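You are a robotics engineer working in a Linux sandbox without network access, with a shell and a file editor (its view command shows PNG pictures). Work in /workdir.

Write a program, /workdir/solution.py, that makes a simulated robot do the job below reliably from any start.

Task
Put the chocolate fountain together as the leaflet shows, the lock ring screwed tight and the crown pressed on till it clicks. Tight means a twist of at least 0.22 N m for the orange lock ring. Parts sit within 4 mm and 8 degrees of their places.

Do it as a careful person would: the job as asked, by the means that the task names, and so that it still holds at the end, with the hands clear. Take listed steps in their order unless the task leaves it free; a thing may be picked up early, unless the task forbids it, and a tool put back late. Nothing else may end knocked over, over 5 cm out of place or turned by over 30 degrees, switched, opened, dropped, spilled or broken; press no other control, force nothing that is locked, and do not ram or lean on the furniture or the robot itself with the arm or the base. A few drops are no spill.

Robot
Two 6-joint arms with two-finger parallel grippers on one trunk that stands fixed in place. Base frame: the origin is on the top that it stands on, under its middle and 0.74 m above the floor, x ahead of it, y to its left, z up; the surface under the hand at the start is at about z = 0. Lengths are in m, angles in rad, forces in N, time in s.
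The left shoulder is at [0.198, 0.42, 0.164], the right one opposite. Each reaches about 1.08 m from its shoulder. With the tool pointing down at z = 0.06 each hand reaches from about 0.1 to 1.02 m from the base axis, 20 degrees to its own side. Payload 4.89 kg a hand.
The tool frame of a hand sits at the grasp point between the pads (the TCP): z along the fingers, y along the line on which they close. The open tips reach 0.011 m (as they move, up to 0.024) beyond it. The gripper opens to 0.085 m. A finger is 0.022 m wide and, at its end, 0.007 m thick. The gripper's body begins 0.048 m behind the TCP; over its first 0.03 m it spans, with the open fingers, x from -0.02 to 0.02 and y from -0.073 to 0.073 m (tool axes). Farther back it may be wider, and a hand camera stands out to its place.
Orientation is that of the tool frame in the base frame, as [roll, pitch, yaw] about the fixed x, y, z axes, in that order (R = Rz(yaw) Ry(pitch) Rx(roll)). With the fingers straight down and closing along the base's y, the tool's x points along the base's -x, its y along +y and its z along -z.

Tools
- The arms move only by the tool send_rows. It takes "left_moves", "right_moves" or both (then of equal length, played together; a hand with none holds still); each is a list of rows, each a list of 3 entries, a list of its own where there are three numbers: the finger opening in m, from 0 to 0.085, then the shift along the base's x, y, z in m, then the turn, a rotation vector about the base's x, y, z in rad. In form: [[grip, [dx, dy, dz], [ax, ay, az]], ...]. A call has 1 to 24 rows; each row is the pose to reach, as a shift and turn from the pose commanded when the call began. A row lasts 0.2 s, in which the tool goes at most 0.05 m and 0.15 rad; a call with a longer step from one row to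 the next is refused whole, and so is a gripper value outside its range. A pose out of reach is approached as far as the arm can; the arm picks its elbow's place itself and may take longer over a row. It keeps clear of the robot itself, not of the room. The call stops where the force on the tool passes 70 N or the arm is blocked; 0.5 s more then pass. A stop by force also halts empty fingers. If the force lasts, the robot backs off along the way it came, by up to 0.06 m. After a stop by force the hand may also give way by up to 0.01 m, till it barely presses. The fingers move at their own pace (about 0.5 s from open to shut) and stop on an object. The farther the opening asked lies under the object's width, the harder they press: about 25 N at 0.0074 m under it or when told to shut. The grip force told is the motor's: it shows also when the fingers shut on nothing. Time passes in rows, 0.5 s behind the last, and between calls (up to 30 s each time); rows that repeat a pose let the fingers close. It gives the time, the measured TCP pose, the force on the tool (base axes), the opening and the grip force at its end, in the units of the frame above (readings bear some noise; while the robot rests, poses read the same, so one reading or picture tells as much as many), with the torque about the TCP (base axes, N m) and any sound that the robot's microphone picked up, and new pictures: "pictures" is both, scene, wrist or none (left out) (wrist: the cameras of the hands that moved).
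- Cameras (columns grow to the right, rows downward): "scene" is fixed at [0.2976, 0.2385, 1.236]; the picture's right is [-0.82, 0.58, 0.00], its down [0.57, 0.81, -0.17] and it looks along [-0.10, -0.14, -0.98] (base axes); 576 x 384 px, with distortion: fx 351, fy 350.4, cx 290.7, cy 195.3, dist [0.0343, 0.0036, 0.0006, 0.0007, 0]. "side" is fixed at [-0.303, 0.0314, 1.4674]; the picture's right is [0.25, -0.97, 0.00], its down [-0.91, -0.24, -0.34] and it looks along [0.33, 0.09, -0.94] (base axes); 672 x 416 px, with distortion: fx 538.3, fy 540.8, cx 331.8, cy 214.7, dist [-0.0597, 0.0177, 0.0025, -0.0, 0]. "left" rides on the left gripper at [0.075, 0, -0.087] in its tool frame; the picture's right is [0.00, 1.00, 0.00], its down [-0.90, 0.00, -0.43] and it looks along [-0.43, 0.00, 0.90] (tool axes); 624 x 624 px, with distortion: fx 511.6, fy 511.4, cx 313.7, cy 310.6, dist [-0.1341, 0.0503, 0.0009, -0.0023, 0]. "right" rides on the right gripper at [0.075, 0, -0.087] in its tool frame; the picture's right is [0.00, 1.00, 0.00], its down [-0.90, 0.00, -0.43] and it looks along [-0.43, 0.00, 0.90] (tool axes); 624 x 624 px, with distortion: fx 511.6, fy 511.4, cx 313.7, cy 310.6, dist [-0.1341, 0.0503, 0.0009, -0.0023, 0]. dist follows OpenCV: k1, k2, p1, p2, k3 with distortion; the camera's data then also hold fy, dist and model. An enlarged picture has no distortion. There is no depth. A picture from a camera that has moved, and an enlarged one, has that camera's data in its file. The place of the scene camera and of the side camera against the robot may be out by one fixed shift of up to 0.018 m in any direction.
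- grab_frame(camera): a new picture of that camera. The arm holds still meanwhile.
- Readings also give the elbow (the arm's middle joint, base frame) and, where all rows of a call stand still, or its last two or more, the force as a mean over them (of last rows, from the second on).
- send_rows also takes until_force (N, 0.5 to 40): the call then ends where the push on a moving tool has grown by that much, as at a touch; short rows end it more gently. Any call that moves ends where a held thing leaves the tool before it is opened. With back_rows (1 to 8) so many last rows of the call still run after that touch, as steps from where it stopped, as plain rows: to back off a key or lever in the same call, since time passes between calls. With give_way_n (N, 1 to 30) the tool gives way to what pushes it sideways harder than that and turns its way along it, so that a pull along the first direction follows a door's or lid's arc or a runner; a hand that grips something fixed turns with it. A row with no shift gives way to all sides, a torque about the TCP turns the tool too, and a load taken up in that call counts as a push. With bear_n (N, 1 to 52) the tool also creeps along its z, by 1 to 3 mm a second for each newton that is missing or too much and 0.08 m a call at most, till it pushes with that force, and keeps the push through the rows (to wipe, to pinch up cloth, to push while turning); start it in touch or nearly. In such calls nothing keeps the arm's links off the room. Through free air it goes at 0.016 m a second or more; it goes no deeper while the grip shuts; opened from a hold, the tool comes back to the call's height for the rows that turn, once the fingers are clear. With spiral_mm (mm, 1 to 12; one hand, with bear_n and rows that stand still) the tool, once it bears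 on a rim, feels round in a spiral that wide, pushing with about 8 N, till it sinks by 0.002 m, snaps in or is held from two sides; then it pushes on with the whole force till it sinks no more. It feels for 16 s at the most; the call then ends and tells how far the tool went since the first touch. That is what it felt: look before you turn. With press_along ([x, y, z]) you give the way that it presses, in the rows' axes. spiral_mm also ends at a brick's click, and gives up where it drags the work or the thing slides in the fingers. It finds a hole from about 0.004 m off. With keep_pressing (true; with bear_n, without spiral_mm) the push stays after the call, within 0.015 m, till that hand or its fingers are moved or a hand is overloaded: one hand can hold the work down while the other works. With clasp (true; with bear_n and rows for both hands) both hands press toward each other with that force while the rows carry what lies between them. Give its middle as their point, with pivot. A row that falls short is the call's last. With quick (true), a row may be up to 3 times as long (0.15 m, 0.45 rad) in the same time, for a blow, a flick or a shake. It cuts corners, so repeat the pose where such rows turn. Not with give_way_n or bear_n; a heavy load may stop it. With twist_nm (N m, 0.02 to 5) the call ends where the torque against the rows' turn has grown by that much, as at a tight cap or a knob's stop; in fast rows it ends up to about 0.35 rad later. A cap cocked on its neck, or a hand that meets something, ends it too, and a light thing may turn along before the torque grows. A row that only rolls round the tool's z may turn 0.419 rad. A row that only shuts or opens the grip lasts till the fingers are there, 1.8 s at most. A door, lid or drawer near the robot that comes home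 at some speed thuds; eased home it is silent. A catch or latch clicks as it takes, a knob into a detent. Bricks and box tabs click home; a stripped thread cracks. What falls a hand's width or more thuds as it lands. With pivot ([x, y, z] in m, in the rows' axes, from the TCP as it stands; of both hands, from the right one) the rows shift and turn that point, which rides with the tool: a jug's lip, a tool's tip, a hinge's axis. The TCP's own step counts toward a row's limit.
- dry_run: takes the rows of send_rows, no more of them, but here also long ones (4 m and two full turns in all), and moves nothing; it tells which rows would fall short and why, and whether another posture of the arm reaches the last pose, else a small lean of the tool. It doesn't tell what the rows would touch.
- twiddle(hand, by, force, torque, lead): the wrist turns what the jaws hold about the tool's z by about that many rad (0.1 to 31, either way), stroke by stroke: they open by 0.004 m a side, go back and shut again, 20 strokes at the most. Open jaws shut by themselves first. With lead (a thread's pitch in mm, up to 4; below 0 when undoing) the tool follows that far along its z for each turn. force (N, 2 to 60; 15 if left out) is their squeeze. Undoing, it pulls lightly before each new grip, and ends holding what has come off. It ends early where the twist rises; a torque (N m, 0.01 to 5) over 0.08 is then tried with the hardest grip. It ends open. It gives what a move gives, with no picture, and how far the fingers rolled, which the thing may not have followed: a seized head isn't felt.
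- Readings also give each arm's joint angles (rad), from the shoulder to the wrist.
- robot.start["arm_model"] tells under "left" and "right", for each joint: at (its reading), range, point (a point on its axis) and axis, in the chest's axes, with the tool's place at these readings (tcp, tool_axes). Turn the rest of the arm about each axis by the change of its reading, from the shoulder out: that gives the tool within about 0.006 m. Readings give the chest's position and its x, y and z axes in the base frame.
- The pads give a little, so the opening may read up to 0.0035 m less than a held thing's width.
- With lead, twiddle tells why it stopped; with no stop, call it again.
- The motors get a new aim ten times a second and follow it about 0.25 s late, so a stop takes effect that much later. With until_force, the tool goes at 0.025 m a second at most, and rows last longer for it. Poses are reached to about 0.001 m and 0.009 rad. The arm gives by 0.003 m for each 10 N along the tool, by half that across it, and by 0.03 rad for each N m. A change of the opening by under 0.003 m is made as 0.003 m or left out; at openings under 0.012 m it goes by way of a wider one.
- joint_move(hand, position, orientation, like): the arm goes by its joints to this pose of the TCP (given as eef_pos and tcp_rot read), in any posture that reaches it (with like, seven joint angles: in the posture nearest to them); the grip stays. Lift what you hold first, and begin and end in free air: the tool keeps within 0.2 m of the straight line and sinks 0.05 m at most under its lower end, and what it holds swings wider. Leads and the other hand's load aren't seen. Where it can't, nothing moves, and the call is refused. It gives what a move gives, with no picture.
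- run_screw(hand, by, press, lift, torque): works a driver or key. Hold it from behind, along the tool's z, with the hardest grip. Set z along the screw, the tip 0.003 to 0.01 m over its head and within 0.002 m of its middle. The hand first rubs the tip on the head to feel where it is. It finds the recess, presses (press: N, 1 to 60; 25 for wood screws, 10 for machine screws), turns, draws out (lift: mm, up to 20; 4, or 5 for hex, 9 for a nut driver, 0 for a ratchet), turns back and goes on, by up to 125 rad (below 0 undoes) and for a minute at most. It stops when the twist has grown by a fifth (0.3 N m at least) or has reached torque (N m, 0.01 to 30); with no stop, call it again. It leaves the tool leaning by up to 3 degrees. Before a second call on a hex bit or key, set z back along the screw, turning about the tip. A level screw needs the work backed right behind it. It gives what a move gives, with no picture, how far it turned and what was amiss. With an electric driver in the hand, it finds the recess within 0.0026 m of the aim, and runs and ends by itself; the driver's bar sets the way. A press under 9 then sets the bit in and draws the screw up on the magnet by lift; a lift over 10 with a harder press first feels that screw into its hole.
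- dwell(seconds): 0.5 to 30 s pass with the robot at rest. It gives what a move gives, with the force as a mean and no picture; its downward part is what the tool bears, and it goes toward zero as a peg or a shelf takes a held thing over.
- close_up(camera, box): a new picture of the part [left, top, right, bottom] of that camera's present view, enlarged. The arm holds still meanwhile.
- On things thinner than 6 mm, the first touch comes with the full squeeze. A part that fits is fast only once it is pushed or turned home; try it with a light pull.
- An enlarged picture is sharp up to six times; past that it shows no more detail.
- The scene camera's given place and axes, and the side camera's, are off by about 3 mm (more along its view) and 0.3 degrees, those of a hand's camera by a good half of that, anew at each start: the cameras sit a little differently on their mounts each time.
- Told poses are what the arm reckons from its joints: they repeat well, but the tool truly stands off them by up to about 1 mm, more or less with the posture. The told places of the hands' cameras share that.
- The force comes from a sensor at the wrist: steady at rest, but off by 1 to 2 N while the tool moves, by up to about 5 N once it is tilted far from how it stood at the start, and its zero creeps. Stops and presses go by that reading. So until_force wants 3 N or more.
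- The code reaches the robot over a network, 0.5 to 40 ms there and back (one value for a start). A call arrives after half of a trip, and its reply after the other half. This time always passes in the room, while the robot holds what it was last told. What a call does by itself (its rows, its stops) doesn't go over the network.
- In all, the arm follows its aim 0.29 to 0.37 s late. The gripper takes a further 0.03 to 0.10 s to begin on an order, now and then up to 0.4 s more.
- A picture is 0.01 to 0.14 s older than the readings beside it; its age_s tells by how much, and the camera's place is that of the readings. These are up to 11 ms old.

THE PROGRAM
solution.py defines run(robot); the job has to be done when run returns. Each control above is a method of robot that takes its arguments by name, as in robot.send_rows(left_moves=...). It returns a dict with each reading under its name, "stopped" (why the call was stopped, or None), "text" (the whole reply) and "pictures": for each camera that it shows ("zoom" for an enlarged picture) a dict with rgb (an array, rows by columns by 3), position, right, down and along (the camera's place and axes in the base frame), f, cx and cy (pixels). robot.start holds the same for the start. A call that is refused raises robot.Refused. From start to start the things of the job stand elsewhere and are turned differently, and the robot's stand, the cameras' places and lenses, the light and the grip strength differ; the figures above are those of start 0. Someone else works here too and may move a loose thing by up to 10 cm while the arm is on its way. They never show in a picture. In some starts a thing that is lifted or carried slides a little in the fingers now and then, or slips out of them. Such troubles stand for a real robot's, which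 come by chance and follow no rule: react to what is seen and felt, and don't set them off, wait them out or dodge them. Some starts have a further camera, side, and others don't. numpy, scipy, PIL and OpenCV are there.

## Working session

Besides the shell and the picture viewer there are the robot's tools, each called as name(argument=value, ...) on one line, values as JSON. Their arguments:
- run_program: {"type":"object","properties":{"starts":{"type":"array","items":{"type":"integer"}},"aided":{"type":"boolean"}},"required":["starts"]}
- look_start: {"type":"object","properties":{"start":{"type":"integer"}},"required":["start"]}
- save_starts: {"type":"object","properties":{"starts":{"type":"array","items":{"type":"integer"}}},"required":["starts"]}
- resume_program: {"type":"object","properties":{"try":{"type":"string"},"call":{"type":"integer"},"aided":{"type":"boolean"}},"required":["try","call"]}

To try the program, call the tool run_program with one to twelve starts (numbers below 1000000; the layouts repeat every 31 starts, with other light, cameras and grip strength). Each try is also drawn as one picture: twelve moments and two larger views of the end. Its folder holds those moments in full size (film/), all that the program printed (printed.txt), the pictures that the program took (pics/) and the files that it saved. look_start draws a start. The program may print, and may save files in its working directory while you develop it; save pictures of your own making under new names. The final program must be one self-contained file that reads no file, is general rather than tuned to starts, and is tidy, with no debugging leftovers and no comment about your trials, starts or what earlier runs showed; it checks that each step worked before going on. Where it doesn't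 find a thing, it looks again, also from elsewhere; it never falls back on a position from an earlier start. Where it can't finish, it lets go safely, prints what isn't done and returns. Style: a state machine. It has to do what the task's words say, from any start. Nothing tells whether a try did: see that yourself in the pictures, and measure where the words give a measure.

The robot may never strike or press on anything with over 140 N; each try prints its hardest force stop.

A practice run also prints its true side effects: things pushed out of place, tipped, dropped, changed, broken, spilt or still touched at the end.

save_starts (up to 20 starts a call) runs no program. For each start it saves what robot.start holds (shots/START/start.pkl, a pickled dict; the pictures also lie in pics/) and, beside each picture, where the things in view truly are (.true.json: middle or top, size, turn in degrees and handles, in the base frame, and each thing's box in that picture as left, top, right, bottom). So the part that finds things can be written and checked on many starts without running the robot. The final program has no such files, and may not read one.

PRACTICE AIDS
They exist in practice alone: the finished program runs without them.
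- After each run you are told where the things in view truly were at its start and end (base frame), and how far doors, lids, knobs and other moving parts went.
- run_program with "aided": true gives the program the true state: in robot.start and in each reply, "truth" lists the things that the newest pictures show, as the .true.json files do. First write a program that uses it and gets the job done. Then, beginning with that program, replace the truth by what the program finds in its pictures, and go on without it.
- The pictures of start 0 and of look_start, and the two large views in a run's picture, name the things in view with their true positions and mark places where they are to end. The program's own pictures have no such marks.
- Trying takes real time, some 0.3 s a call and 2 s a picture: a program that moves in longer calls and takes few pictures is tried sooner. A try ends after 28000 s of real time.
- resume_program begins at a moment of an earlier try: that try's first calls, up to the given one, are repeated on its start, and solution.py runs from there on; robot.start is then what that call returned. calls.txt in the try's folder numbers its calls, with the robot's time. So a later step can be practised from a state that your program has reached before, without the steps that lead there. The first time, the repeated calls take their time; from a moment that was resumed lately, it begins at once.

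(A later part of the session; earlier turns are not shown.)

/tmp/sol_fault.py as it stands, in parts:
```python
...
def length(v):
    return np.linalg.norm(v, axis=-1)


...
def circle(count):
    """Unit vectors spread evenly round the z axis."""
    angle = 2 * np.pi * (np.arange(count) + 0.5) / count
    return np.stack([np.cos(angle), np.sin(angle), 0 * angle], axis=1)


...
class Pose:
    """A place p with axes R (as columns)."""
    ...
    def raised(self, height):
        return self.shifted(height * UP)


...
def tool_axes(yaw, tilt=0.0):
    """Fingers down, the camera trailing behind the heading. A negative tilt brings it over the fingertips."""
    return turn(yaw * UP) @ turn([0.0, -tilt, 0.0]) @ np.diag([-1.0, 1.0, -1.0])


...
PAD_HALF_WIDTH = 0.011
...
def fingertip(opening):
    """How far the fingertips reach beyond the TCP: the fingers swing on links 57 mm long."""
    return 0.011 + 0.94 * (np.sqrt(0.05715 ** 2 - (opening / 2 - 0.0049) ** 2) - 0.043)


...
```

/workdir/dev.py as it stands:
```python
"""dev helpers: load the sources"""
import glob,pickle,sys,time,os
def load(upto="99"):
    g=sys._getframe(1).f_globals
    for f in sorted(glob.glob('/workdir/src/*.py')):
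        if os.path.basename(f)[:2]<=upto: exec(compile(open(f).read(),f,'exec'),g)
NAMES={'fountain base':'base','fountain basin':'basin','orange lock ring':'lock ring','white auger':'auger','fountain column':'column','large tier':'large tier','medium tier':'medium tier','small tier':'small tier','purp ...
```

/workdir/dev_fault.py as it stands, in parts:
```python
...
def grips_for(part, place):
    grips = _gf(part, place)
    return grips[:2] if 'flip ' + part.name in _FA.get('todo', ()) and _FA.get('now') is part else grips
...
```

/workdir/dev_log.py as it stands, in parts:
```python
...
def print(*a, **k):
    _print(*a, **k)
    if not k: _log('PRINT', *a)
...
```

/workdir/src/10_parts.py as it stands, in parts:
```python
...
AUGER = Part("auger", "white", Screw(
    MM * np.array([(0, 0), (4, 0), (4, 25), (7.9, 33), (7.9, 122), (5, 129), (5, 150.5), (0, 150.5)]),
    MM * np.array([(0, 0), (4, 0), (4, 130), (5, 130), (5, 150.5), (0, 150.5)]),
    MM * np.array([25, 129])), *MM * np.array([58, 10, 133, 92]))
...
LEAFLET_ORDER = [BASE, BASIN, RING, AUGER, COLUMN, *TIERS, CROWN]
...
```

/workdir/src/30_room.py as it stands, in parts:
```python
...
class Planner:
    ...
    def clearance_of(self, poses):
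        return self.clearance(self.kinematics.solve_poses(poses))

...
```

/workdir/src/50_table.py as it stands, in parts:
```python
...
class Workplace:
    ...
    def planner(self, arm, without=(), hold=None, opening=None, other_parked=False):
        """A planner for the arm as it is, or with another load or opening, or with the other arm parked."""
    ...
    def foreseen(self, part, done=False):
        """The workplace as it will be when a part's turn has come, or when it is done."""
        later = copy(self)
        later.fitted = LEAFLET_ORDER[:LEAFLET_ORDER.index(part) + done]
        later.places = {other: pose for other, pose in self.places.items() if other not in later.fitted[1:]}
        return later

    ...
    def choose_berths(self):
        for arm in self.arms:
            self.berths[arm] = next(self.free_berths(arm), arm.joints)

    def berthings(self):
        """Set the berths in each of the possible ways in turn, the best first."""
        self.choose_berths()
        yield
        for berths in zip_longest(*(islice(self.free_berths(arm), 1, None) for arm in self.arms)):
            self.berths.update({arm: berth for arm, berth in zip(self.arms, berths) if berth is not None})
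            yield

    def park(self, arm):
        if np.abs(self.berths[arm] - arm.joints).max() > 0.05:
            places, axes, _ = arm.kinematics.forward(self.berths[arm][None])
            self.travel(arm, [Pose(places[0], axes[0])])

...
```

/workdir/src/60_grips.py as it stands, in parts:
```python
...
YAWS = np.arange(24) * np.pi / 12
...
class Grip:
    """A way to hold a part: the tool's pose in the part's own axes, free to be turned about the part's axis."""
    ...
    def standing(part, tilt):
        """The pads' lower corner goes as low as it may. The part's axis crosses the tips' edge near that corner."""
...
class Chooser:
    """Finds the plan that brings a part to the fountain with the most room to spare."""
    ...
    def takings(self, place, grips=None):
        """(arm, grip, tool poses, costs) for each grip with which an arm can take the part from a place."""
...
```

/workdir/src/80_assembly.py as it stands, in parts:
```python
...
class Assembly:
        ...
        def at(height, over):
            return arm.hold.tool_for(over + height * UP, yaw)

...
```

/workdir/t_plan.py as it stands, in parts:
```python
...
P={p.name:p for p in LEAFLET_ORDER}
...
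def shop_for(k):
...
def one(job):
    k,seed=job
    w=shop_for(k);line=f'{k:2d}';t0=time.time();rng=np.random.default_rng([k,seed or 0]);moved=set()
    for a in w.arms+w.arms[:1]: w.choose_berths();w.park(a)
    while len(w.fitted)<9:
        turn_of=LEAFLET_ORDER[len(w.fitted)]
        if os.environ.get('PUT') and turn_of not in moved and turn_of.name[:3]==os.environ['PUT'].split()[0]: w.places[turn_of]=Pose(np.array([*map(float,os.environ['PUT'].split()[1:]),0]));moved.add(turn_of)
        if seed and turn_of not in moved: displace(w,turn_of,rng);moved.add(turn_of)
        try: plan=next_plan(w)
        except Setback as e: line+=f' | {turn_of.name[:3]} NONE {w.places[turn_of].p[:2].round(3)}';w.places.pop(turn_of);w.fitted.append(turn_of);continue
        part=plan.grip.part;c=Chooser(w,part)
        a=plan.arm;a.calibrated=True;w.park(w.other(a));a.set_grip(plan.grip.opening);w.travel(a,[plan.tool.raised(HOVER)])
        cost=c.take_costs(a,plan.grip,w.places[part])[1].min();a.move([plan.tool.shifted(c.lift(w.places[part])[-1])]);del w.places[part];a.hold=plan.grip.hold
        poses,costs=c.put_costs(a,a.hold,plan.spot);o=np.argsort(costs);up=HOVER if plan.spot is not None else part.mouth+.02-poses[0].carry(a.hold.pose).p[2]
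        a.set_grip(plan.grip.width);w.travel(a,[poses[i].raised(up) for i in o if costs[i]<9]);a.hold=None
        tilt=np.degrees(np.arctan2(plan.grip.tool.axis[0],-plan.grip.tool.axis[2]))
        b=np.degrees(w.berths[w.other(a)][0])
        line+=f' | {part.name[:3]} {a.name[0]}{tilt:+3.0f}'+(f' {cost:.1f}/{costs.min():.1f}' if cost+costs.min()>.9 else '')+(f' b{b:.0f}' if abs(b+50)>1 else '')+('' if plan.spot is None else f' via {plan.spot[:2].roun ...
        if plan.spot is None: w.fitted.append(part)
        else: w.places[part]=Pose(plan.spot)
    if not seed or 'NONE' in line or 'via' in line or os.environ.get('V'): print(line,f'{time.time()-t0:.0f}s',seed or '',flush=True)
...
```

```bash
cd /workdir && nproc && sed -i "s/except Setback as e: line+=f' | {turn_of.name\[:3\]} NONE {w.places\[turn_of\].p\[:2\].round(3)}';w.places.pop(turn_of);/except Setback as e: line+=f' | {turn_of.name[:3]} NONE {at.p[:2].round(3)}';w.places.pop(turn_of,0);/; s/^        try: plan=next_plan(w)/        at=w.places[turn_of]\n        try: plan=next_plan(w)/" t_plan.py && cat > t_dead.py <<'EOF'
"""share of random 4-10 cm moves after which no arm can take the part"""
from t_plan import *
EXTRA=[-55,-49,45]
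def job(k):
    rng=np.random.default_rng(k);out=[]
    w0=shop_for(k)
    for a in w0.arms+w0.arms[:1]: w0.choose_berths();w0.park(a)
    for part in LEAFLET_ORDER[1:]:
        if part is AUGER: continue
        home=w0.places[part]
        if not home.stands: continue
        near=min(length(home.p-np.array(c)) for c in ([.198,.42,0],[.198,-.42,0],[0,0,0]))
        for _ in range(8):
            w=w0.foreseen(part);w.places=dict(w.places);w.berths=dict(w0.berths)
            r=part.solid.radius
            for _ in range(100):
                a=rng.uniform(0,6.3);p=home.p+rng.uniform(.04,.1)*np.array([np.cos(a),np.sin(a),0])
                posts=np.vstack([w.posts([part]),[[.198,.42,.08,0],[.198,-.42,.08,0],[0,0,.06,0]]])
                if (length(posts[:,:2]-p[:2])-posts[:,2]).min()>r+.015 and w.table.at(w.table.bare,p+(r+.015)*circle(12)).all(): break
            else: continue
            w.places[part]=Pose(p);c=Chooser(w,part)
            def can(grips):
                for _ in w.berthings():
                    for g in grips:
                        if c.takings(w.places[part],[g]): return True
                return False
            gs=sorted(grips_for(part,Pose(p)),key=lambda g:g.cost)
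            ok=can(gs);ok2=ok or can([Grip.standing(part,t) for t in np.radians(EXTRA)])
            out.append((k,part.name,p[:2].round(3),ok,ok2))
            if not ok: print(out[-1],flush=True)
    return out
if __name__=='__main__':
    res=sum(Pool(2).map(job,range(31),1),[])
    pickle.dump(res,open('dead.pkl','wb'))
    print(len(res),sum(not r[3] for r in res),sum(not r[4] for r in res))
EOF
time timeout 500 python t_dead.py
```

```text
2
(0, 'lock ring', array([0.011, 0.517]), False, False)
(0, 'lock ring', array([0.086, 0.505]), False, False)
(1, 'crown', array([0.108, 0.33 ]), False, False)
(2, 'basin', array([0.049, 0.275]), False, False)
(3, 'basin', array([0.056, 0.253]), False, False)
(2, 'basin', array([0.069, 0.257]), False, False)
(2, 'basin', array([0.04 , 0.295]), False, False)
(4, 'small tier', array([ 0.036, -0.292]), False, False)
(5, 'basin', array([0.034, 0.259]), False, False)
(6, 'lock ring', array([0.093, 0.334]), False, False)
(5, 'basin', array([0.07 , 0.264]), False, False)
(7, 'small tier', array([ 0.102, -0.322]), False, False)
(8, 'lock ring', array([0.098, 0.506]), False, False)
(8, 'lock ring', array([0.112, 0.508]), False, False)
(7, 'small tier', array([ 0.118, -0.305]), False, False)
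(8, 'lock ring', array([0.082, 0.499]), False, False)
(10, 'lock ring', array([0.284, 0.553]), False, True)
(11, 'lock ring', array([0.014, 0.371]), False, False)
(17, 'lock ring', array([0.053, 0.524]), False, False)
(16, 'large tier', array([ 0.108, -0.277]), False, False)
(17, 'lock ring', array([0.117, 0.514]), False, False)
(17, 'lock ring', array([0.067, 0.498]), False, False)
(18, 'small tier', array([ 0.074, -0.316]), False, False)
(18, 'crown', array([0.111, 0.323]), False, False)
(19, 'small tier', array([ 0.077, -0.311]), False, False)
(19, 'small tier', array([ 0.042, -0.319]), False, False)
(19, 'crown', array([0.107, 0.324]), False, False)
(19, 'crown', array([0.103, 0.321]), False, False)
(23, 'lock ring', array([0.11 , 0.504]), False, False)
(23, 'lock ring', array([0.068, 0.536]), False, False)
(23, 'lock ring', array([0.113, 0.521]), False, False)
(24, 'small tier', array([ 0.035, -0.301]), False, False)
(25, 'small tier', array([ 0.073, -0.328]), False, False)
(26, 'lock ring', array([0.154, 0.296]), False, False)
(25, 'small tier', array([ 0.043, -0.304]), False, False)
(26, 'lock ring', array([0.084, 0.344]), False, False)
(27, 'lock ring', array([0.072, 0.47 ]), False, False)
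(26, 'lock ring', array([0.053, 0.314]), False, False)
(27, 'small tier', array([ 0.115, -0.311]), False, False)
(29, 'lock ring', array([0.098, 0.523]), False, False)
(29, 'lock ring', array([0.093, 0.527]), False, False)
(29, 'lock ring', array([0.102, 0.513]), False, False)
(29, 'lock ring', array([0.101, 0.505]), False, False)
(29, 'small tier', array([ 0.113, -0.301]), False, False)
1695 44 43
real	5m23.257s
user	10m5.743s
sys	0m0.970s
```

```bash
cd /workdir && cat src/80_assembly.py
```

```text
# ------------------------------------------------------------------------------------------- the state machine

THREAD_START = 0.083        # the lock ring's foot rests here before it is screwed down
THREAD_PITCH_MM = 3.0
TIGHT = 0.35                # N m, well over the twist that the task asks for
HOME_PUSH = 35              # N, more than any push fit takes


class Assembly:
    """The job. Each state is a method that does one step, checks it and returns the next state.

    The main round, once for each part after the survey, and followed by finish:
        choose -> approach -> reach -> grasp -> carry -> align -> insert -> inspect -> choose
    A part that has to be stood up or handed over:     grasp -> set_down -> choose
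    A tier that has fallen upside down:                grasp -> set_down -> topple -> search -> choose
    A column that has met the auger in vain:           carry -> set_down -> choose -> inspect (the auger)
    The lock ring:                                     inspect -> tighten (or loosen) -> inspect
    A crown that has not clicked:                      inspect -> press -> inspect
    A setback in any state:                            recover -> carry, set_down, inspect, search or choose
    Too many setbacks:                                 give_up
    """

    SETBACKS = 12           # so many are put up with for each part; having to set it down counts as one

    def __init__(self, robot):
        self.robot = robot
        self.shop = Workplace(robot)
        self.part, self.arm, self.plan = BASIN, self.shop.arms[0], None
        self.setbacks, self.jams = Counter(), Counter()
        self.last_seen = None               # the pose in which the part was seen or held last
        self.secured = None                 # how the lock ring or the crown has been made fast, once it has
        self.auger_lean = None              # how far the auger's top stands off the axis, till the column meets it

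    def run(self):
        state = self.survey
        while state is not None:
            state = self.attempt(state)
            if state is not None and self.setbacks[self.part] > self.SETBACKS:
                state = self.give_up()

    def attempt(self, state):
        """Whatever goes wrong counts as a setback, so that the program never ends with a part in the air."""
        try:
            return state()
        except Exception as setback:
            self.note(setback)
            return self.recover

    def note(self, setback):
        print(f"{self.part.name}: {setback}")
        self.setbacks[self.part] += 1

    @property
    def clicked(self):
        """Has the crown clicked? From then on it is not to be lifted, for the column would come with it."""
        return self.part is CROWN and any("snap" in arm.sounds for arm in self.shop.arms)

    # Finding and taking a part

    def survey(self):
        """Look over the whole table for the leaflet and for all parts whose places are not known."""
        self.shop.park_both()
        Search(self.shop).run(self.shop.table.work_area, least=4)
        return self.choose

    def choose(self):
        """Pick the next part, the arm and the grip."""
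        shop = self.shop
        if len(shop.fitted) == len(LEAFLET_ORDER):
            return self.finish
        self.part = LEAFLET_ORDER[len(shop.fitted)]
        if self.part not in shop.places or BASE not in shop.places:
            return self.survey
        if self.part is COLUMN and self.auger_lean is None and not shop.on_fountain(shop.places[COLUMN]):
            self.part, self.last_seen = shop.fitted.pop(), shop.places[BASE]
            return self.inspect
        for arm in shop.arms:
            arm.sounds = ""
        self.plan = next_plan(shop)
        self.part = self.plan.grip.part
        self.take_over(self.plan.arm)
        return self.approach

    def take_over(self, arm):
        """Make this arm the working one, with the other out of its way."""
        self.shop.park(self.shop.other(arm))
        self.arm = arm
        if not arm.calibrated:
            calibrate(self.shop, arm)

    def approach(self):
        """Go over the part and measure where it is now."""
        self.arm.grip = self.plan.grip.opening
        self.shop.travel(self.arm, [self.plan.tool.raised(HOVER)])
        self.measure_part(tolerance=0.014)
        return self.reach

    def measure_part(self, tolerance):
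        """Look at the part below the hand and aim the grip anew. From afar, the auger's two ends look alike."""
        shop, part, plan = self.shop, self.part, self.plan
        before = self.last_seen = shop.places.pop(part)
        view = shop.look(self.arm)
        match = measure_fitted(shop, view, part) if shop.on_fountain(before) else view.locate_resting(part, before)
        if part is AUGER and before.lies:
            match = match.unless(view.locate_resting(part, before.carry(part.solid.upside_down)), 0.1)
        if not match.confirms:
            raise Setback("it is not where it was")
        shop.places[part] = match.pose
        aim = plan.tool
        plan.tool = min(plan.grip.tool_poses(match.pose), key=aim.angle_to)
        if length(plan.tool.p - aim.p) > tolerance or aim.angle_to(plan.tool) > 0.5:
            raise Setback("it has moved")

    def reach(self):
        """Lower the open fingers round the part, and see that it is still there."""
        arm, plan = self.arm, self.plan
        arm.move([plan.grip.short_of(plan.tool, gap) for gap in (0.06, 0.032)], 0.5)
        if arm.feel(plan.tool, 0.025, 5):
            self.shop.note_bump(arm)
            raise Setback("the fingers met something on their way down")
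        self.measure_part(tolerance=0.004)
        return self.grasp

    def grasp(self):
        """Shut the fingers, see by their opening that they hold the part, and lift it."""
        shop, arm, part, plan = self.shop, self.arm, self.part, self.plan
        arm.set_grip(0.0)
        if abs(arm.opening - plan.grip.width) > plan.grip.tolerance:
            raise Setback(f"the fingers shut to {arm.opening / MM:.0f} mm")
        place = self.last_seen = shop.places.pop(part)
        shop.bumps.clear()
        meant = plan.grip.hold.pose
        missed = arm.pose.inward(plan.tool.outward(meant.p)) - meant.p
        arm.hold = replace(plan.grip.hold, pose=meant.shifted([1, 0, 1] * missed))
        way_up = [arm.pose.shifted(shift) for shift in Chooser(shop, part).lift(place)]
        arm.move(way_up[:1], 0.2)
        arm.move(way_up[1:], 0.5)
        return self.carry if plan.spot is None else self.set_down

    def check_hold(self):
        """See that the part is still in the hand and, unless the fingers hide it, how it sits there."""
        arm = self.arm
        if not arm.grips(self.plan.grip.width):
            raise Setback("it is not in the hand")
        match = measure_hold(arm)
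        if match.edges > 0.4:
            arm.hold.pose = arm.pose.relate(match.pose)

    def let_go(self, top):
        """Open the fingers and rise till they are clear above a height."""
        arm = self.arm
        arm.set_grip(self.plan.grip.opening)
        arm.hold = None
        arm.rise(max(0.06, top + 0.05 - arm.pose.p[2]), 0.4)

    def resting_spot(self):
        """Where the held part can be left: where it stood, or else on a free spot."""
        origin, spots = self.last_seen, Chooser(self.shop, self.part).free_spots(self.part.solid.radius)
        stood_well = origin.stands and abs(origin.p[2] - self.part.floors[0]) < 0.003
        return origin.p if stood_well or not len(spots) else spots[0]

    def set_down(self):
        """Put the part on a free spot, to take it anew from there."""
        shop, arm, part, spot = self.shop, self.arm, self.part, self.plan.spot
        poses, costs = Chooser(shop, part).put_costs(arm, arm.hold, spot)
        planned = np.array([pose.angle_to(self.plan.put) < 0.13 for pose in poses])
        shop.travel(arm, [pose.raised(HOVER) for pose in arm.handiest(poses, costs - 2 * planned)])
        shop.look(arm)
        self.check_hold()
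        high, near, down = (arm.hold.tool_for(spot + height * UP, arm.yaw) for height in (0.04, 0.008, -0.003))
        arm.move([high], 0.4)
        if not arm.feel(near, 0.02, 5):
            arm.feel(down, 0.006, 3)
        self.setbacks[part] += 1
        if arm.hold.by_rim:
            return self.topple
        shop.places[part] = Pose(flat(arm.held_pose.p)) if arm.held_pose.stands else arm.held_pose
        self.let_go(part.solid.height)
        return self.choose

    def topple(self):
        """Let a tier that has been set on its edge fall upright. Where it comes to rest has to be seen."""
        arm = self.arm
        self.last_seen, arm.hold = arm.held_pose, None
        arm.set_grip(self.plan.grip.opening)
        arm.move([shedding(arm.pose)], 0.25)
        arm.rise(HOVER, 0.4)
        return self.search

    # Fitting it

    def carry(self):
        """Bring the part over the fountain, to where the camera sees most of the fountain past it."""
        shop, arm, part = self.shop, self.arm, self.part
        if part is COLUMN and self.auger_lean is None:
            self.plan.spot = self.resting_spot()
            return self.set_down
        poses, costs = Chooser(shop, part).put_costs(arm, arm.hold)
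        rise = part.mouth + 0.02 - part.seat - arm.hold.shortfall()
        solid, place = stacked(shop.fitted).solid, shop.places[BASE]
        for pose in arm.handiest(poses, costs)[:8]:
            above = pose.raised(rise)
            points = place.outward(solid.outline(place.inward(above.carry(arm.mount).p), 16)[0])
            ahead = np.cross(pose.R[:, 1], UP)
            stands = [above.shifted(way * ahead + side * pose.R[:, 1] + lift * UP)
                      for way in np.arange(-0.1, 0.125, 0.01) for side in (0, -0.04, 0.04) for lift in (0, 0.03)]
            shares = shop.visible_shares(arm, stands, points, np.exp((points[:, 2] - solid.height) / 0.04))
            merits = shares + (shares > 0) - [2 * length(stand.p - above.p) for stand in stands]
            path = shop.path(arm, stands[merits.argmax()]) or shop.path(arm, above)
            if path:
                arm.move(path)
                return self.align
        raise Setback("there is no way to the fountain")

    def align(self):
        """Measure both the part in the hand and the fountain in one picture, so that its errors cancel."""
        view = self.shop.look(self.arm)
        self.check_hold()
        sight_fountain(self.shop, view, self.shop.fitted)
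        return self.insert

    def insert(self):
        """Lower the part along the fountain's axis till it sits."""
        shop, arm, part = self.shop, self.arm, self.part
        yaw, axis = arm.yaw, shop.places[BASE].p
        seat = (THREAD_START if part is RING else part.seat) + arm.hold.shortfall()
        entry = axis
        if part is COLUMN:
            entry, self.auger_lean = axis + self.auger_lean, None

        def at(height, over):
            return arm.hold.tool_for(over + height * UP, yaw)

        arm.move([at(max(arm.held_pose.p[2], part.mouth + 0.012), entry), at(part.mouth + 0.008, entry)], 0.3)
        way = [at(part.mouth - 0.012, entry), at(part.mouth - 0.04, axis)] if part is COLUMN else []
        stuck = any(arm.feel(pose, 0.02, 5) for pose in way + [at(seat + 0.005, axis)])
        slack = {RING: 0.004, CROWN: 0.006}.get(part, 0.009)
        on_rim = slack < arm.held_pose.p[2] - seat < (0.04 if part is COLUMN else np.inf)
        if stuck and on_rim and self.jams[part] and not self.clicked:
            arm.stand(3, bear_n=8, spiral_mm=4, press_along=[0, 0, -1])
            axis = flat(arm.held_pose.p)
            stuck = arm.held_pose.p[2] > seat + 0.006 and arm.feel(at(seat + 0.005, axis), 0.02, 5)
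        if stuck and part is AUGER and slack < arm.held_pose.p[2] - seat < 0.02 and self.probe():
            axis, stuck = flat(arm.held_pose.p), False
        for depth, force in ((0.004, 12), (0.011, 20)) if part is CROWN else ((0.0012, 4),):
            if not stuck and not self.clicked:
                arm.feel(at(seat - depth, axis), 0.006, force)
        short = arm.held_pose.p[2] - seat
        if short > slack and not self.clicked:
            self.jams[part] += 1
            if self.jams[part] % 2 == 0 and part is not AUGER:
                self.plan.spot = self.resting_spot()        # the next attempt begins with a new grip
            raise Setback(f"it stuck {short / MM:.0f} mm above its seat")
        self.secured = "clicked home" if self.clicked else None
        self.last_seen = arm.held_pose
        self.let_go(max(part.mouth, seat + part.solid.height))
        return self.inspect

    def probe(self):
        """Feel for the auger's hole to both sides, as it may have swung between the pads. Tells if it went in."""
        arm = self.arm
        start, ahead = arm.pose, np.cross(arm.pose.R[:, 1], UP)
        for offset in np.outer([2, 4, 6, 8, 10], [MM, -MM]).ravel():
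            tool = start.shifted(offset * ahead)
            arm.move([Pose(arm.pose.p, tool.R).raised(0.006), tool.raised(0.006)], 0.1)
            if not arm.feel(tool.raised(-0.008), 0.01, 5):
                return True
        return False

    def upright_over_fountain(self, height, opening):
        """Bring a hand that points straight down over the fountain: the one with more room to turn there."""
        shop = self.shop
        poses = [Pose(shop.places[BASE].p + height * UP, tool_axes(yaw)) for yaw in YAWS]
        offers = []
        for rank, _ in enumerate(shop.berthings()):
            for arm in shop.arms:
                planner = shop.planner(arm, [BASE], opening=opening, other_parked=True)
                joints = arm.kinematics.solve_poses(poses)
                room = np.where(planner.barred(arm.joints, joints), -1.0, planner.clearance(joints))
                merit = np.clip(room, -0.03, 0.01).mean() + 0.002 * (arm is self.arm) - 0.0005 * rank
                goals = [poses[i].raised(0.06) for i in np.argsort(np.abs(joints[:, 5])) if room[i] > 0]
                offers.append((merit, arm, goals, dict(shop.berths)))
        _, arm, goals, shop.berths = max(offers, key=lambda offer: offer[0])
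        self.take_over(arm)
        arm.grip = opening
        shop.travel(arm, goals)

    def spin_ring(self, way, torque):
        """Reach round the lock ring and run it down its thread (way 1) or up (way -1), till it resists."""
        shop = self.shop
        grip = Grip.standing(RING, 0.0)
        self.upright_over_fountain(THREAD_START + grip.tool.p[2], grip.opening)
        arm = self.arm
        ring = measure_fitted(shop, shop.look(arm), RING)
        if not ring.confirms:
            raise Setback("it is not on the neck")
        tool = Pose(shop.places[BASE].p + (ring.pose.p[2] + grip.tool.p[2]) * UP, tool_axes(arm.yaw))
        arm.move([tool.raised(0.02)], 0.4)
        if arm.feel(tool, 0.02, 6):
            raise Setback("the fingers do not get down round it")
        arm.reply = self.robot.twiddle(hand=arm.name, by=20 * way, force=15, torque=torque, lead=THREAD_PITCH_MM * way)

    def twist_ring(self):
        """Turn the ring on in small steps, bearing down so that the base stays put. Tells the twist that it holds."""
        arm = self.arm
        idle, twists = arm.read("moment")[2], [0.0]
        for opening in (RING.grip_width - 0.004, 0.0):
            arm.set_grip(opening)
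            for _ in range(12):
                arm.send([Pose(arm.pose.p, turn(-0.02 * UP) @ arm.pose.R)], bear_n=8)
                twists.append(arm.read("moment")[2] - idle)
                if min(twists[-3:]) >= TIGHT:
                    return min(twists[-3:])
        return min(twists[-3:])

    def tighten(self):
        """Run the lock ring down, lightly at the first attempt, and twist it tight."""
        self.spin_ring(1, TIGHT if self.jams["thread"] else 0.06)
        twist = self.twist_ring()
        self.let_go(RING.mouth)
        if twist < TIGHT:
            self.jams["thread"] += 1
            raise Setback(f"it holds a twist of only {twist:.2f} N m")
        self.secured = f"screwed tight with {twist:.2f} N m"
        return self.inspect

    def loosen(self):
        """Back off a ring that has gone tight above its seat, to start it anew."""
        self.note("it is tight above its seat")
        self.spin_ring(-1, 2.5 * TIGHT)
        self.let_go(RING.mouth)
        self.secured = None
        return self.inspect

    def press(self):
        """Push the crown with the fingertips on its rim, till it clicks or is felt to be home already."""
        opening = 2 * (CROWN.solid.radius - 4.5 * MM)
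        height = CROWN.seat + CROWN.solid.height + fingertip(opening)
        self.upright_over_fountain(height, opening)
        arm = self.arm
        sight_fountain(self.shop, self.shop.look(arm), LEAFLET_ORDER)
        tool = Pose(self.shop.places[BASE].p + height * UP, tool_axes(arm.yaw))
        arm.move([tool.raised(0.015)], 0.3)
        home = any(arm.feel(tool.raised(-depth), 0.008, HOME_PUSH) or self.clicked for depth in (0.004, 0.02))
        arm.move([tool.raised(0.06)], 0.4)
        if not home:
            raise Setback("it was not under the fingertips")
        self.secured = "clicked home" if self.clicked else f"pushed home with {HOME_PUSH} N"
        return self.inspect

    def inspect(self):
        """See from the side whether the part sits in its place."""
        shop, part = self.shop, self.part
        astray = None
        for view in side_views(shop, self.arm, part):
            match = measure_fitted(shop, view, part)
            if not match.confirms:
                continue
            rise = match.pose.p[2] - part.seat
            if part is RING and not self.secured and match.pose.p[2] < THREAD_START + 0.003:
                return self.tighten
            if part is CROWN and not self.secured and match.pose.lean < 0.2:
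                return self.press
            if abs(rise) < 0.0035 and match.pose.lean < (0.125 if part is AUGER else 0.08):
                print(f"{part.name}: {self.secured or 'fitted'}, {rise / MM:+.1f} mm from its seat, "
                      f"leaning by {np.degrees(match.pose.lean):.1f} degrees")
                if part is AUGER:
                    self.auger_lean = flat(match.pose.axis) * part.solid.height
                shop.fitted.append(part)
                self.secured = self.last_seen = None
                return self.choose
            astray = match.pose
        if astray is None:
            self.note("it is not on the fountain")
            return self.search
        if part is RING and self.secured:
            return self.loosen
        if self.clicked:
            raise Setback("it has clicked, but does not look home")
        shop.places[part], self.secured = astray, None
        raise Setback("it does not sit in its place")

    # Setbacks and endings

    def search(self):
        """Look for a part that is missing, first round where it was last."""
        table = self.shop.table
        near = length(table.points - flat(self.last_seen.p)) < 0.14 + self.part.solid.radius
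        Search(self.shop).run(near + 0.02 * table.work_area, least=1)
        return self.choose

    def recover(self):
        """Get the hand clear after a setback, and pick the job up again."""
        shop, arm, part = self.shop, self.arm, self.part
        if arm.hold is not None and arm.grips(self.plan.grip.width) and not self.clicked:
            arm.rise(max(part.mouth + 0.02 - arm.held_pose.p[2], 0.01), 0.3)
            return self.carry if self.plan.spot is None else self.set_down
        if arm.hold is not None:
            self.last_seen, arm.hold = arm.held_pose, None
            shop.fallen.add(part)
        if self.plan is not None:
            arm.set_grip(max(arm.grip, self.plan.grip.opening))
            if self.plan.grip.hold.by_rim and length(arm.pose.p - self.plan.tool.p) < 0.03:
                arm.move([self.plan.grip.short_of(arm.pose, 0.032)], 0.2)
        if arm.pose.p[2] < 0.3:
            arm.rise(HOVER, 0.4)
        if self.setbacks[part] % 3 == 0:
            shop.park_both()                # an arm may be in the way of what keeps failing
        if part in shop.places or BASE not in shop.places or self.last_seen is None:
            return self.choose
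        return self.inspect if length(flat(self.last_seen.p - shop.places[BASE].p)) < 0.11 else self.search

    def finish(self):
        """Look at the whole fountain once more, and get the hands clear."""
        shop = self.shop
        whole = any(sight_fountain(shop, view, shop.fitted) for view in side_views(shop, self.arm, MEDIUM_TIER))
        shop.park_both()
        print("The fountain is put together." if whole else "All parts are on, but the last look does not confirm it.")

    def give_up(self):
        """Put down what is held, get the hands clear, and tell what is not done."""
        for step in (self.recover, self.put_back, self.put_down_here, self.shop.park_both):
            self.attempt(step)
        left = [part.name for part in LEAFLET_ORDER if part not in self.shop.fitted]
        print("Not done: " + (", ".join(left) or "the last look at the fountain"))

    def put_back(self):
        """Set a held part down out of the way."""
        if self.arm.hold is not None:
            self.plan.spot = self.resting_spot()
            self.set_down()

    def put_down_here(self):
        """Lower a part that is still held till it touches, and let go."""
        arm = self.arm
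        if arm.hold is not None:
            arm.feel(arm.pose.raised(-arm.held_pose.p[2]), 0.02, 4)
            self.let_go(arm.held_pose.p[2] + self.part.solid.height)


def run(robot):
    Assembly(robot).run()
```

```bash
cd /workdir; cat t_self.py | head -50; cat src/40_arm.py | sed -n 1,230p
```

```text
from dev import *;load('50')
import re
d=pickle.load(open('shots/1/start.pkl','rb'));K={h[0]:Kinematics(d['arm_model'][h]) for h in('left','right')}
rows=[]
for f in sorted(glob.glob('runs/0[12]*/log.txt')):
    last={}
    for l in open(f):
        m=re.match(r"  (\d+) t=\S+ \S* ?([lr])\d* .*-> \[([^]]*)\] \[([^]]*)\] F.* w(\S+) g",l)
        if not m: continue
        n,h,p,r,w=m.groups();P=Pose(np.array(eval(p))/1000,Rotation.from_euler('xyz',eval(r)).as_matrix())
        q=K[h].solve_poses([P])
        if np.isnan(q[0,0]): continue
        pl,ax,own=K[h].forward(q);hs=hand_spheres(float(np.clip(float(w),0,.085)));c=pl+hs[:,:3]@ax[0].T
        G=segment_distance(c[None],own[0][:,:5],own[1][:,:5])[0]-hs[:,3:]-own[2][:5]
        o=last.get('lr'.replace(h,''));O=None
        if o is not None: O=segment_distance(c[None],o[0],o[1])[0]-hs[:,3:]-o[2]
        last[h]=own
        rows.append((f[5:-8],n,'body' if "robot's body" in l else 'other' if 'other arm' in l else 'x' if 'out of reach' in l else '',G,O,q[0],hs))
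np.set_printoptions(suppress=True,linewidth=200)
print(len(rows))
seen=set()
for r in sorted(rows,key=lambda r:r[3].min()):
    key=(r[0],r[2],round(r[3].min()*300))
    if r[3].min()>.048 or key in seen: continue
    seen.add(key);print(r[0],r[1],r[2] or '-',(r[3].min(axis=0)*1000).round(),r[3].argmin(axis=0),r[5].round(2))
print('other');seen=set()
for r in sorted([r for r in rows if r[4] is not None],key=lambda r:r[4].min()):
    key=(r[0],r[2],round(r[4].min()*300))
    if r[4].min()>.075 or key in seen: continue
    seen.add(key);print(r[0],r[1],r[2] or '-',(r[4].min(axis=0)*1000).round(),r[4].argmin(axis=0))


# ------------------------------------------------------------------------------------------------------ an arm

class Setback(Exception):
    """A step did not go as meant."""


class FellShort(Setback):
    """An arm did not get to where it was sent."""


@dataclass
class Hold:
    """A part between the fingers."""
    part: Part
    pose: Pose                  # its pose in the tool frame
    rest: Pose                  # the pose in which it is to be put down, were that at the origin

    @property
    def by_rim(self):
        """Is it pinched by its wall, rather than gripped across its axis?"""
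        return abs(self.pose.axis[1]) > 0.5

    def spheres(self):
        """Spheres (x, y, z, radius) that cover the part, in the tool frame."""
        solid = self.part.solid
        if solid.slender:
            radius = solid.radius
            centres = np.linspace(radius, solid.height - radius, 9)[:, None] * UP
        else:
            radius = solid.height / 2
            centres = (solid.radius - 0.7 * radius) * circle(16) + radius * UP
        return np.column_stack([self.pose.outward(centres), np.full(len(centres), radius)])

    def tool_for(self, foot, yaw):
        """The tool pose, with this heading, that holds the part as it would rest on a point."""
        tool = self.rest.carry(self.pose.inverse)
        return Pose(foot, turn((yaw - np.arctan2(-tool.R[0, 1], tool.R[1, 1])) * UP)).carry(tool)

    def shortfall(self):
        """How far above its seat a tier has to be let go, lest the hand meet the top of the column."""
        if self.part.mouth < COLUMN.seat + COLUMN.solid.height - MM:
            return 0.0
        outline = np.concatenate(np.linspace(UNDERSIDE[:-1], UNDERSIDE[1:], 30))
        points = self.pose.inward(np.insert(outline, 1, 0.0, axis=1))
        lowest = points[length(points[:, :2]) < 0.016, 2].min(initial=1.0)
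        return max(self.part.mouth + 3 * MM - lowest - self.part.seat, 0.0)


def camera_of(picture):
    axes = np.stack([picture["right"], picture["down"], picture["along"]], axis=1)
    return Pose(np.array(picture["position"], float), Rotation.from_matrix(axes).as_matrix())


class Arm:
    """One arm with its fingers and its camera."""

    ROW_SHIFT, ROW_TURN, ROW_TIME, ROWS = 0.043, 0.125, 0.2, 24
    COARSE = 4                  # masks are worked out for every so many pixels

    def __init__(self, robot, name):
        self.robot, self.name = robot, name
        self.reply = robot.start
        self.kinematics = Kinematics(robot.start["arm_model"][name])
        self.grip = FULL_OPENING
        self.hold = None
        self.sounds = ""
        self.shunned = []           # postures that it has failed to get to
        picture = robot.start["pictures"][name]
        self.lens = Lens(picture)
        self.mount = self.pose.relate(camera_of(picture))
        self.calibrated = False
        rows, columns = np.mgrid[tuple(slice(self.COARSE / 2 - 0.5, size, self.COARSE) for size in self.lens.shape)]
        self.rays = self.lens.rays(np.column_stack([columns.ravel(), rows.ravel()])).reshape(*rows.shape, 3)

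    def read(self, what):
        return np.array(self.reply[f"{self.name}_{what}"], float)

    @property
    def pose(self):
        return Pose(self.read("eef_pos"), Rotation.from_euler("xyz", self.read("tcp_rot")).as_matrix())

    @property
    def joints(self):
        return Kinematics.six(self.read("joint angles"))

    @property
    def opening(self):
        return float(np.clip(self.read("grip_width"), 0, FULL_OPENING))

    @property
    def yaw(self):
        across = self.pose.R[:, 1]
        return np.arctan2(-across[0], across[1])

    @property
    def held_pose(self):
        return self.pose.carry(self.hold.pose)

    def grips(self, width):
        """Is something of this width between the shut fingers?"""
        return self.opening > max(width - 0.005, 0.4 * width)

    def way_to(self, pose):
        """How far the joint that turns most has to turn to reach the pose."""
        return np.abs(self.kinematics.solve_poses([pose]) - self.joints).max()

    def handiest(self, poses, costs):
        """The poses of finite cost, the cheap and near ones first."""
        costs = costs + 0.06 * np.nan_to_num(np.abs(self.kinematics.solve_poses(poses) - self.joints)).sum(axis=1)
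        return [poses[i] for i in np.argsort(costs) if costs[i] < np.inf]

    def send(self, rows, **options):
        """Send a row for each of these tool poses. Tells why the call was stopped, if it was."""
        start = self.pose
        moves = [[self.grip, np.round(row.p - start.p, 5).tolist(), np.round(rotvec_of(row.R @ start.R.T), 5).tolist()]
                 for row in rows]
        self.reply = self.robot.send_rows(**{f"{self.name}_moves": moves}, **options)
        self.sounds += str(self.reply.get("heard") or "")
        return self.reply["stopped"]

    def stand(self, rows, **options):
        return self.send([self.pose] * rows, **options)

        self.grip = float(np.clip(opening, 0, FULL_OPENING))
        self.stand(2)

    def calls_along(self, poses, pace):
        """The rows of each call on the way through the poses. Each call starts and ends gently."""
        poses = [self.pose] + poses
        places = np.array([pose.p for pose in poses])
        axes = Rotation.from_matrix([pose.R for pose in poses])
        legs = np.maximum(length(np.diff(places, axis=0)) / self.ROW_SHIFT,
                          (axes[1:] * axes[:-1].inv()).magnitude() / self.ROW_TURN)
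        gone = np.r_[0, np.cumsum(legs / pace + 1e-6)]
        ends = np.linspace(0, gone[-1], int(gone[-1] / (self.ROWS - 4)) + 2)
        for begin, end in zip(ends, ends[1:]):
            count = int(end - begin) + (3 if end - begin > 0.5 else 1)
            speeds = np.minimum(np.minimum(np.arange(1, count + 1), np.arange(count, 0, -1)), 2)
            marks = np.minimum(begin + (end - begin) * np.cumsum(speeds) / speeds.sum(), end)
            spots = np.column_stack([np.interp(marks, gone, places[:, i]) for i in range(3)])
            yield [Pose(*row) for row in zip(spots, Slerp(gone, axes)(marks).as_matrix())]

    def follow(self, poses, pace=1.0, **options):
        """Go through the poses in turn. Tells why it was stopped, if it was."""
        way = [self.pose]
        for rows in self.calls_along(poses, pace):
            stopped = self.send(rows, **options)
            way += rows
            if stopped and "passed its limit" in stopped:
                self.retreat(way)
            if stopped:
                return stopped
            if length(self.pose.p - rows[-1].p) > 0.008 or self.pose.angle_to(rows[-1]) > 0.05:
                self.retreat(way)
                raise FellShort(f"the {self.name} arm fell short of its aim")
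        return None

    def retreat(self, way):
        """Remember where on its way the arm could not go on, and go back a little."""
        here = np.argmin([length(pose.p - self.pose.p) + 0.3 * pose.angle_to(self.pose) for pose in way])
        onward = np.nan_to_num(self.kinematics.solve_poses(way[:here + 4][-1:])[0] - self.joints)
        self.shunned.append(self.joints + Planner.SHUN * unit(onward))
        for rows in self.calls_along(way[max(here - 2, 0):here + 1][::-1], 0.5):
            self.send(rows)

    def move(self, poses, pace=1.0):
        """Follow poses through free air."""
        stopped = self.follow(poses, pace)
        if stopped:
            raise Setback(f"the {self.name} arm was stopped: {stopped}")

    def rise(self, height, pace):
        """Go straight up by a height, or as far as the arm gets."""
        poses = [self.pose.raised(rise) for rise in np.linspace(0, height, 11)[1:]]
        reachable = np.isfinite(self.kinematics.solve_poses(poses)[:, 0]).cumprod().sum()
        if reachable:
            with suppress(FellShort):
                self.move(poses[:reachable], pace)

    def feel(self, pose, speed, force):
        """Go slowly to a pose, or till a touch. Tells whether there was one."""
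        stopped = self.follow([pose], speed * self.ROW_TIME / self.ROW_SHIFT, until_force=force)
        if stopped and "as was asked" not in stopped:
            raise Setback(f"the {self.name} arm was stopped: {stopped}")
        return bool(stopped)

    def unshaded(self):
        """The mask of those pixels that neither the fingers nor what they hold can hide."""
        shade = np.zeros(self.lens.shape, np.uint8)
        for corners in finger_blocks(self.opening):
            pixels = self.lens.project(self.mount.inward(corners))
            cv2.fillConvexPoly(shade, cv2.convexHull(np.round(pixels).astype(np.int32)), 1)
        shade[[0, -1]] = shade[:, [0, -1]] = 1
        return cv2.dilate(shade, np.ones((7, 7))) == 0

    def enlarged(self, coarse_mask):
        """A mask over the camera's rays as one over its pixels, with a margin."""
        mask = cv2.dilate(coarse_mask.reshape(self.rays.shape[:2]).astype(np.uint8), np.ones((3, 3)))
        return cv2.resize(mask, self.lens.shape[::-1], interpolation=cv2.INTER_NEAREST) > 0

    def past_load(self):
        """The mask of those pixels that look past, or through the bore of, the part in the hand."""
        if self.hold is None:
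            return np.ones(self.lens.shape, bool)
        camera = self.hold.pose.relate(self.mount)
        far = camera.outward(0.4 * self.rays.reshape(-1, 3))
        pieces = [self.hold.part.solid.blocks(camera.p, piece) for piece in np.array_split(far, 12)]
        return ~self.enlarged(np.concatenate(pieces))

    def view(self, clear):
        """The picture of the last reply."""
        return View(self.lens, self.pose.carry(self.mount), self.reply["pictures"][self.name]["rgb"], clear)

    def gazing(self, point, distance, yaw, slant):
        """The tool pose from which the camera looks at a point, slanting forward from the vertical."""
        axes = tool_axes(yaw, slant - GAZE)
        return Pose(point - distance * tool_axes(yaw, slant)[:, 2] - axes @ self.mount.p, axes)
```

```bash
cd /workdir && sed -n 1,200p src/10_parts.py | grep -n -A40 "^BASE\|^BASIN" | head -90
```

```text
182:BASE = make_part("base", "dark", [
183-    (0, 0), (74.8, 0), (71.8, 49.8), (20, 55), (20, 90.8), (18.9, 92), (17.3, 92), (16.4, 91), (16.4, 72), (5.4, 72),
184-    (5.4, 58), (0, 58)], 0)
185:BASIN = make_part("basin", "steel", [
186-    (21, 0), (76, 0), (85, 31.1), (82.8, 31.1), (76.6, 6.2), (24, 2), (24, 22), (20.4, 22)], 55, 48, 8, 92)
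187-RING = make_part("lock ring", "orange", [(20.4, 0), (26.5, 0), (26.5, 14), (20.4, 14)], 77, 53.7, 2.5, 92)
188-AUGER = Part("auger", "white", Screw(
189-    MM * np.array([(0, 0), (4, 0), (4, 25), (7.9, 33), (7.9, 122), (5, 129), (5, 150.5), (0, 150.5)]),
190-    MM * np.array([(0, 0), (4, 0), (4, 130), (5, 130), (5, 150.5), (0, 150.5)]),
191-    MM * np.array([25, 129])), *MM * np.array([58, 10, 133, 92]))
192-COLUMN = make_part("column", "steel", [
193-    (8.5, 0), (15.8, 0), (16, 20), (21, 20), (21, 48), (18, 51), (18, 80), (15, 83), (15, 108), (12, 111), (12, 132),
194-    (10.8, 132.3), (10, 142), (8.5, 142)], 72, 23.5, 112, 209)
195-LARGE_TIER = make_part("large tier", "steel", tier_profile(18.3, 65.8, 36), 103.3, 45.6, 24, 214)
196-MEDIUM_TIER = make_part("medium tier", "steel", tier_profile(15.3, 52.9, 33), 138, 39.6, 21, 214)
197-SMALL_TIER = make_part("small tier", "steel", tier_profile(12.3, 40.8, 30), 169, 33.6, 18, 214)
198-CROWN = make_part("crown", "purple", [
199-    (11, 0), (15.9, 0), (15.6, 11), (20.4, 24), (18.4, 24), (12.6, 12), (10.9, 8)], 204, 41.3, 3, 214, ripple=0.7)
200-
```

```bash
cd /workdir && ls runs | wc -l; grep -l "no arm can bring" runs/*/printed.txt | tr '\n' ' '; echo; for f in runs/0[4-7]*/printed.txt; do grep -m1 -E "it is not where it was|it has moved" $f; done | sed 's/^[0-9. ]*//' | cut -d: -f1 | sort | uniq -c; ls -d runs/0[4-7]* | wc -l
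cat > t_rake.py <<'EOF'
"""could shut fingertips rest on the top rim of the dead cases and drag them out?"""
from t_plan import *
res=[r for r in pickle.load(open('dead.pkl','rb')) if not r[3]]+[(25,'lock ring',np.array([.1,.312]),0,0)]
TOP={'lock ring':(.0235,.014),'crown':(.012,.024),'basin':(.07,.006),'small tier':(.0145,.03),'large tier':(.02,.036)}
def job(r):
    k,name,xy=r[:3];part=P[name]
    w0=shop_for(k)
    for a in w0.arms+w0.arms[:1]: w0.choose_berths();w0.park(a)
    w=w0.foreseen(part);w.places=dict(w.places);w.places[part]=Pose(np.array([*xy,0]))
    rad,h=TOP[name];best=(-1,)
    for _ in islice(w.berthings(),5):
      for arm in w.arms:
        pl=w.planner(arm,[part],None,0.0,other_parked=True)
        for tilt in np.radians([-60,-45,-30,0,30,45]):
            poses=[]
            for yaw in YAWS:
                R=tool_axes(yaw,tilt);side=np.copysign(1,tilt);corner=R@[side*PAD_HALF_WIDTH,0,fingertip(0)]
                for a in np.arange(6)*np.pi/3:
                    poses.append(Pose(np.array([xy[0]+rad*np.cos(a),xy[1]+rad*np.sin(a),h])-corner,R))
            s=np.minimum(pl.clearance_of(poses),pl.clearance_of([p.raised(.04) for p in poses]))
            if s.max()>best[0]: best=(s.max(),arm.name,round(np.degrees(tilt)),int(s.argmax())//6*15,int(s.argmax())%6*60)
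    print(k,name,xy,round(best[0]*1000),best[1:],flush=True)
if __name__=='__main__': Pool(2).map(job,res,1)
EOF
time timeout 400 python t_rake.py
```

```text
322
runs/018_start26/printed.txt runs/020_start26/printed.txt runs/024_start9/printed.txt runs/026_start1/printed.txt runs/026_start13/printed.txt runs/026_start2/printed.txt runs/026_start4/printed.txt runs/026_start5/printed.txt runs/031_start25/printed.txt runs/032_start17/printed.txt runs/032_start20/printed.txt runs/040_start19/printed.txt runs/072_start24825/printed.txt 
      8 auger
     18 basin
      4 crown
     10 large tier
     10 lock ring
      7 medium tier
      6 small tier
177
0 lock ring [0.086 0.505] -4 ('left', -60, 75, 60)
0 lock ring [0.011 0.517] 16 ('left', -60, 120, 120)
1 crown [0.108 0.33 ] -3 ('left', -60, 240, 300)
2 basin [0.049 0.275] 26 ('right', 0, 120, 300)
2 basin [0.069 0.257] 26 ('right', 0, 135, 300)
2 basin [0.04  0.295] 25 ('left', -30, 285, 300)
3 basin [0.056 0.253] 26 ('right', 0, 285, 300)
4 small tier [ 0.036 -0.292] 27 ('right', -60, 60, 120)
5 basin [0.034 0.259] 26 ('right', 0, 15, 300)
5 basin [0.07  0.264] 26 ('right', 0, 150, 300)
6 lock ring [0.093 0.334] -1 ('left', -60, 300, 300)
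7 small tier [ 0.102 -0.322] 4 ('right', -60, 120, 60)
8 lock ring [0.098 0.506] 1 ('left', -60, 60, 60)
7 small tier [ 0.118 -0.305] 26 ('right', -60, 30, 60)
8 lock ring [0.112 0.508] 10 ('left', -60, 60, 60)
8 lock ring [0.082 0.499] -11 ('left', -60, 75, 60)
10 lock ring [0.284 0.553] 20 ('right', -45, 315, 300)
11 lock ring [0.014 0.371] -26 ('left', -60, 225, 240)
17 lock ring [0.053 0.524] 9 ('left', -60, 150, 120)
16 large tier [ 0.108 -0.277] 50 ('right', -45, 60, 60)
17 lock ring [0.117 0.514] 17 ('left', -60, 60, 60)
17 lock ring [0.067 0.498] -16 ('left', -60, 75, 60)
18 small tier [ 0.074 -0.316] 2 ('right', -60, 75, 60)
18 crown [0.111 0.323] 5 ('left', -60, 285, 300)
19 small tier [ 0.077 -0.311] 8 ('right', -60, 75, 60)
19 small tier [ 0.042 -0.319] 0 ('right', -60, 45, 120)
19 crown [0.107 0.324] 3 ('left', -60, 300, 300)
23 lock ring [0.11  0.504] 5 ('left', -60, 60, 60)
19 crown [0.103 0.321] 3 ('left', -60, 300, 300)
23 lock ring [0.068 0.536] 18 ('left', 45, 210, 60)
23 lock ring [0.113 0.521] 18 ('left', 45, 195, 60)
24 small tier [ 0.035 -0.301] 18 ('right', -60, 60, 120)
25 small tier [ 0.073 -0.328] -10 ('right', -60, 75, 60)
25 small tier [ 0.043 -0.304] 14 ('right', -60, 60, 120)
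26 lock ring [0.154 0.296] 17 ('left', -60, 15, 60)
26 lock ring [0.084 0.344] -14 ('left', -60, 285, 300)
26 lock ring [0.053 0.314] 11 ('left', -60, 225, 240)
27 lock ring [0.072 0.47 ] -42 ('left', -60, 75, 60)
29 lock ring [0.098 0.523] 16 ('left', -60, 60, 60)
27 small tier [ 0.115 -0.311] 20 ('right', -60, 60, 60)
29 lock ring [0.093 0.527] 17 ('left', -60, 45, 60)
29 lock ring [0.102 0.513] 9 ('left', -60, 60, 60)
29 lock ring [0.101 0.505] 2 ('left', -60, 60, 60)
29 small tier [ 0.113 -0.301] 28 ('right', -60, 60, 60)
25 lock ring [0.1   0.312] 19 ('left', 45, 60, 300)
real	0m55.556s
user	1m41.620s
sys	0m6.901s
```

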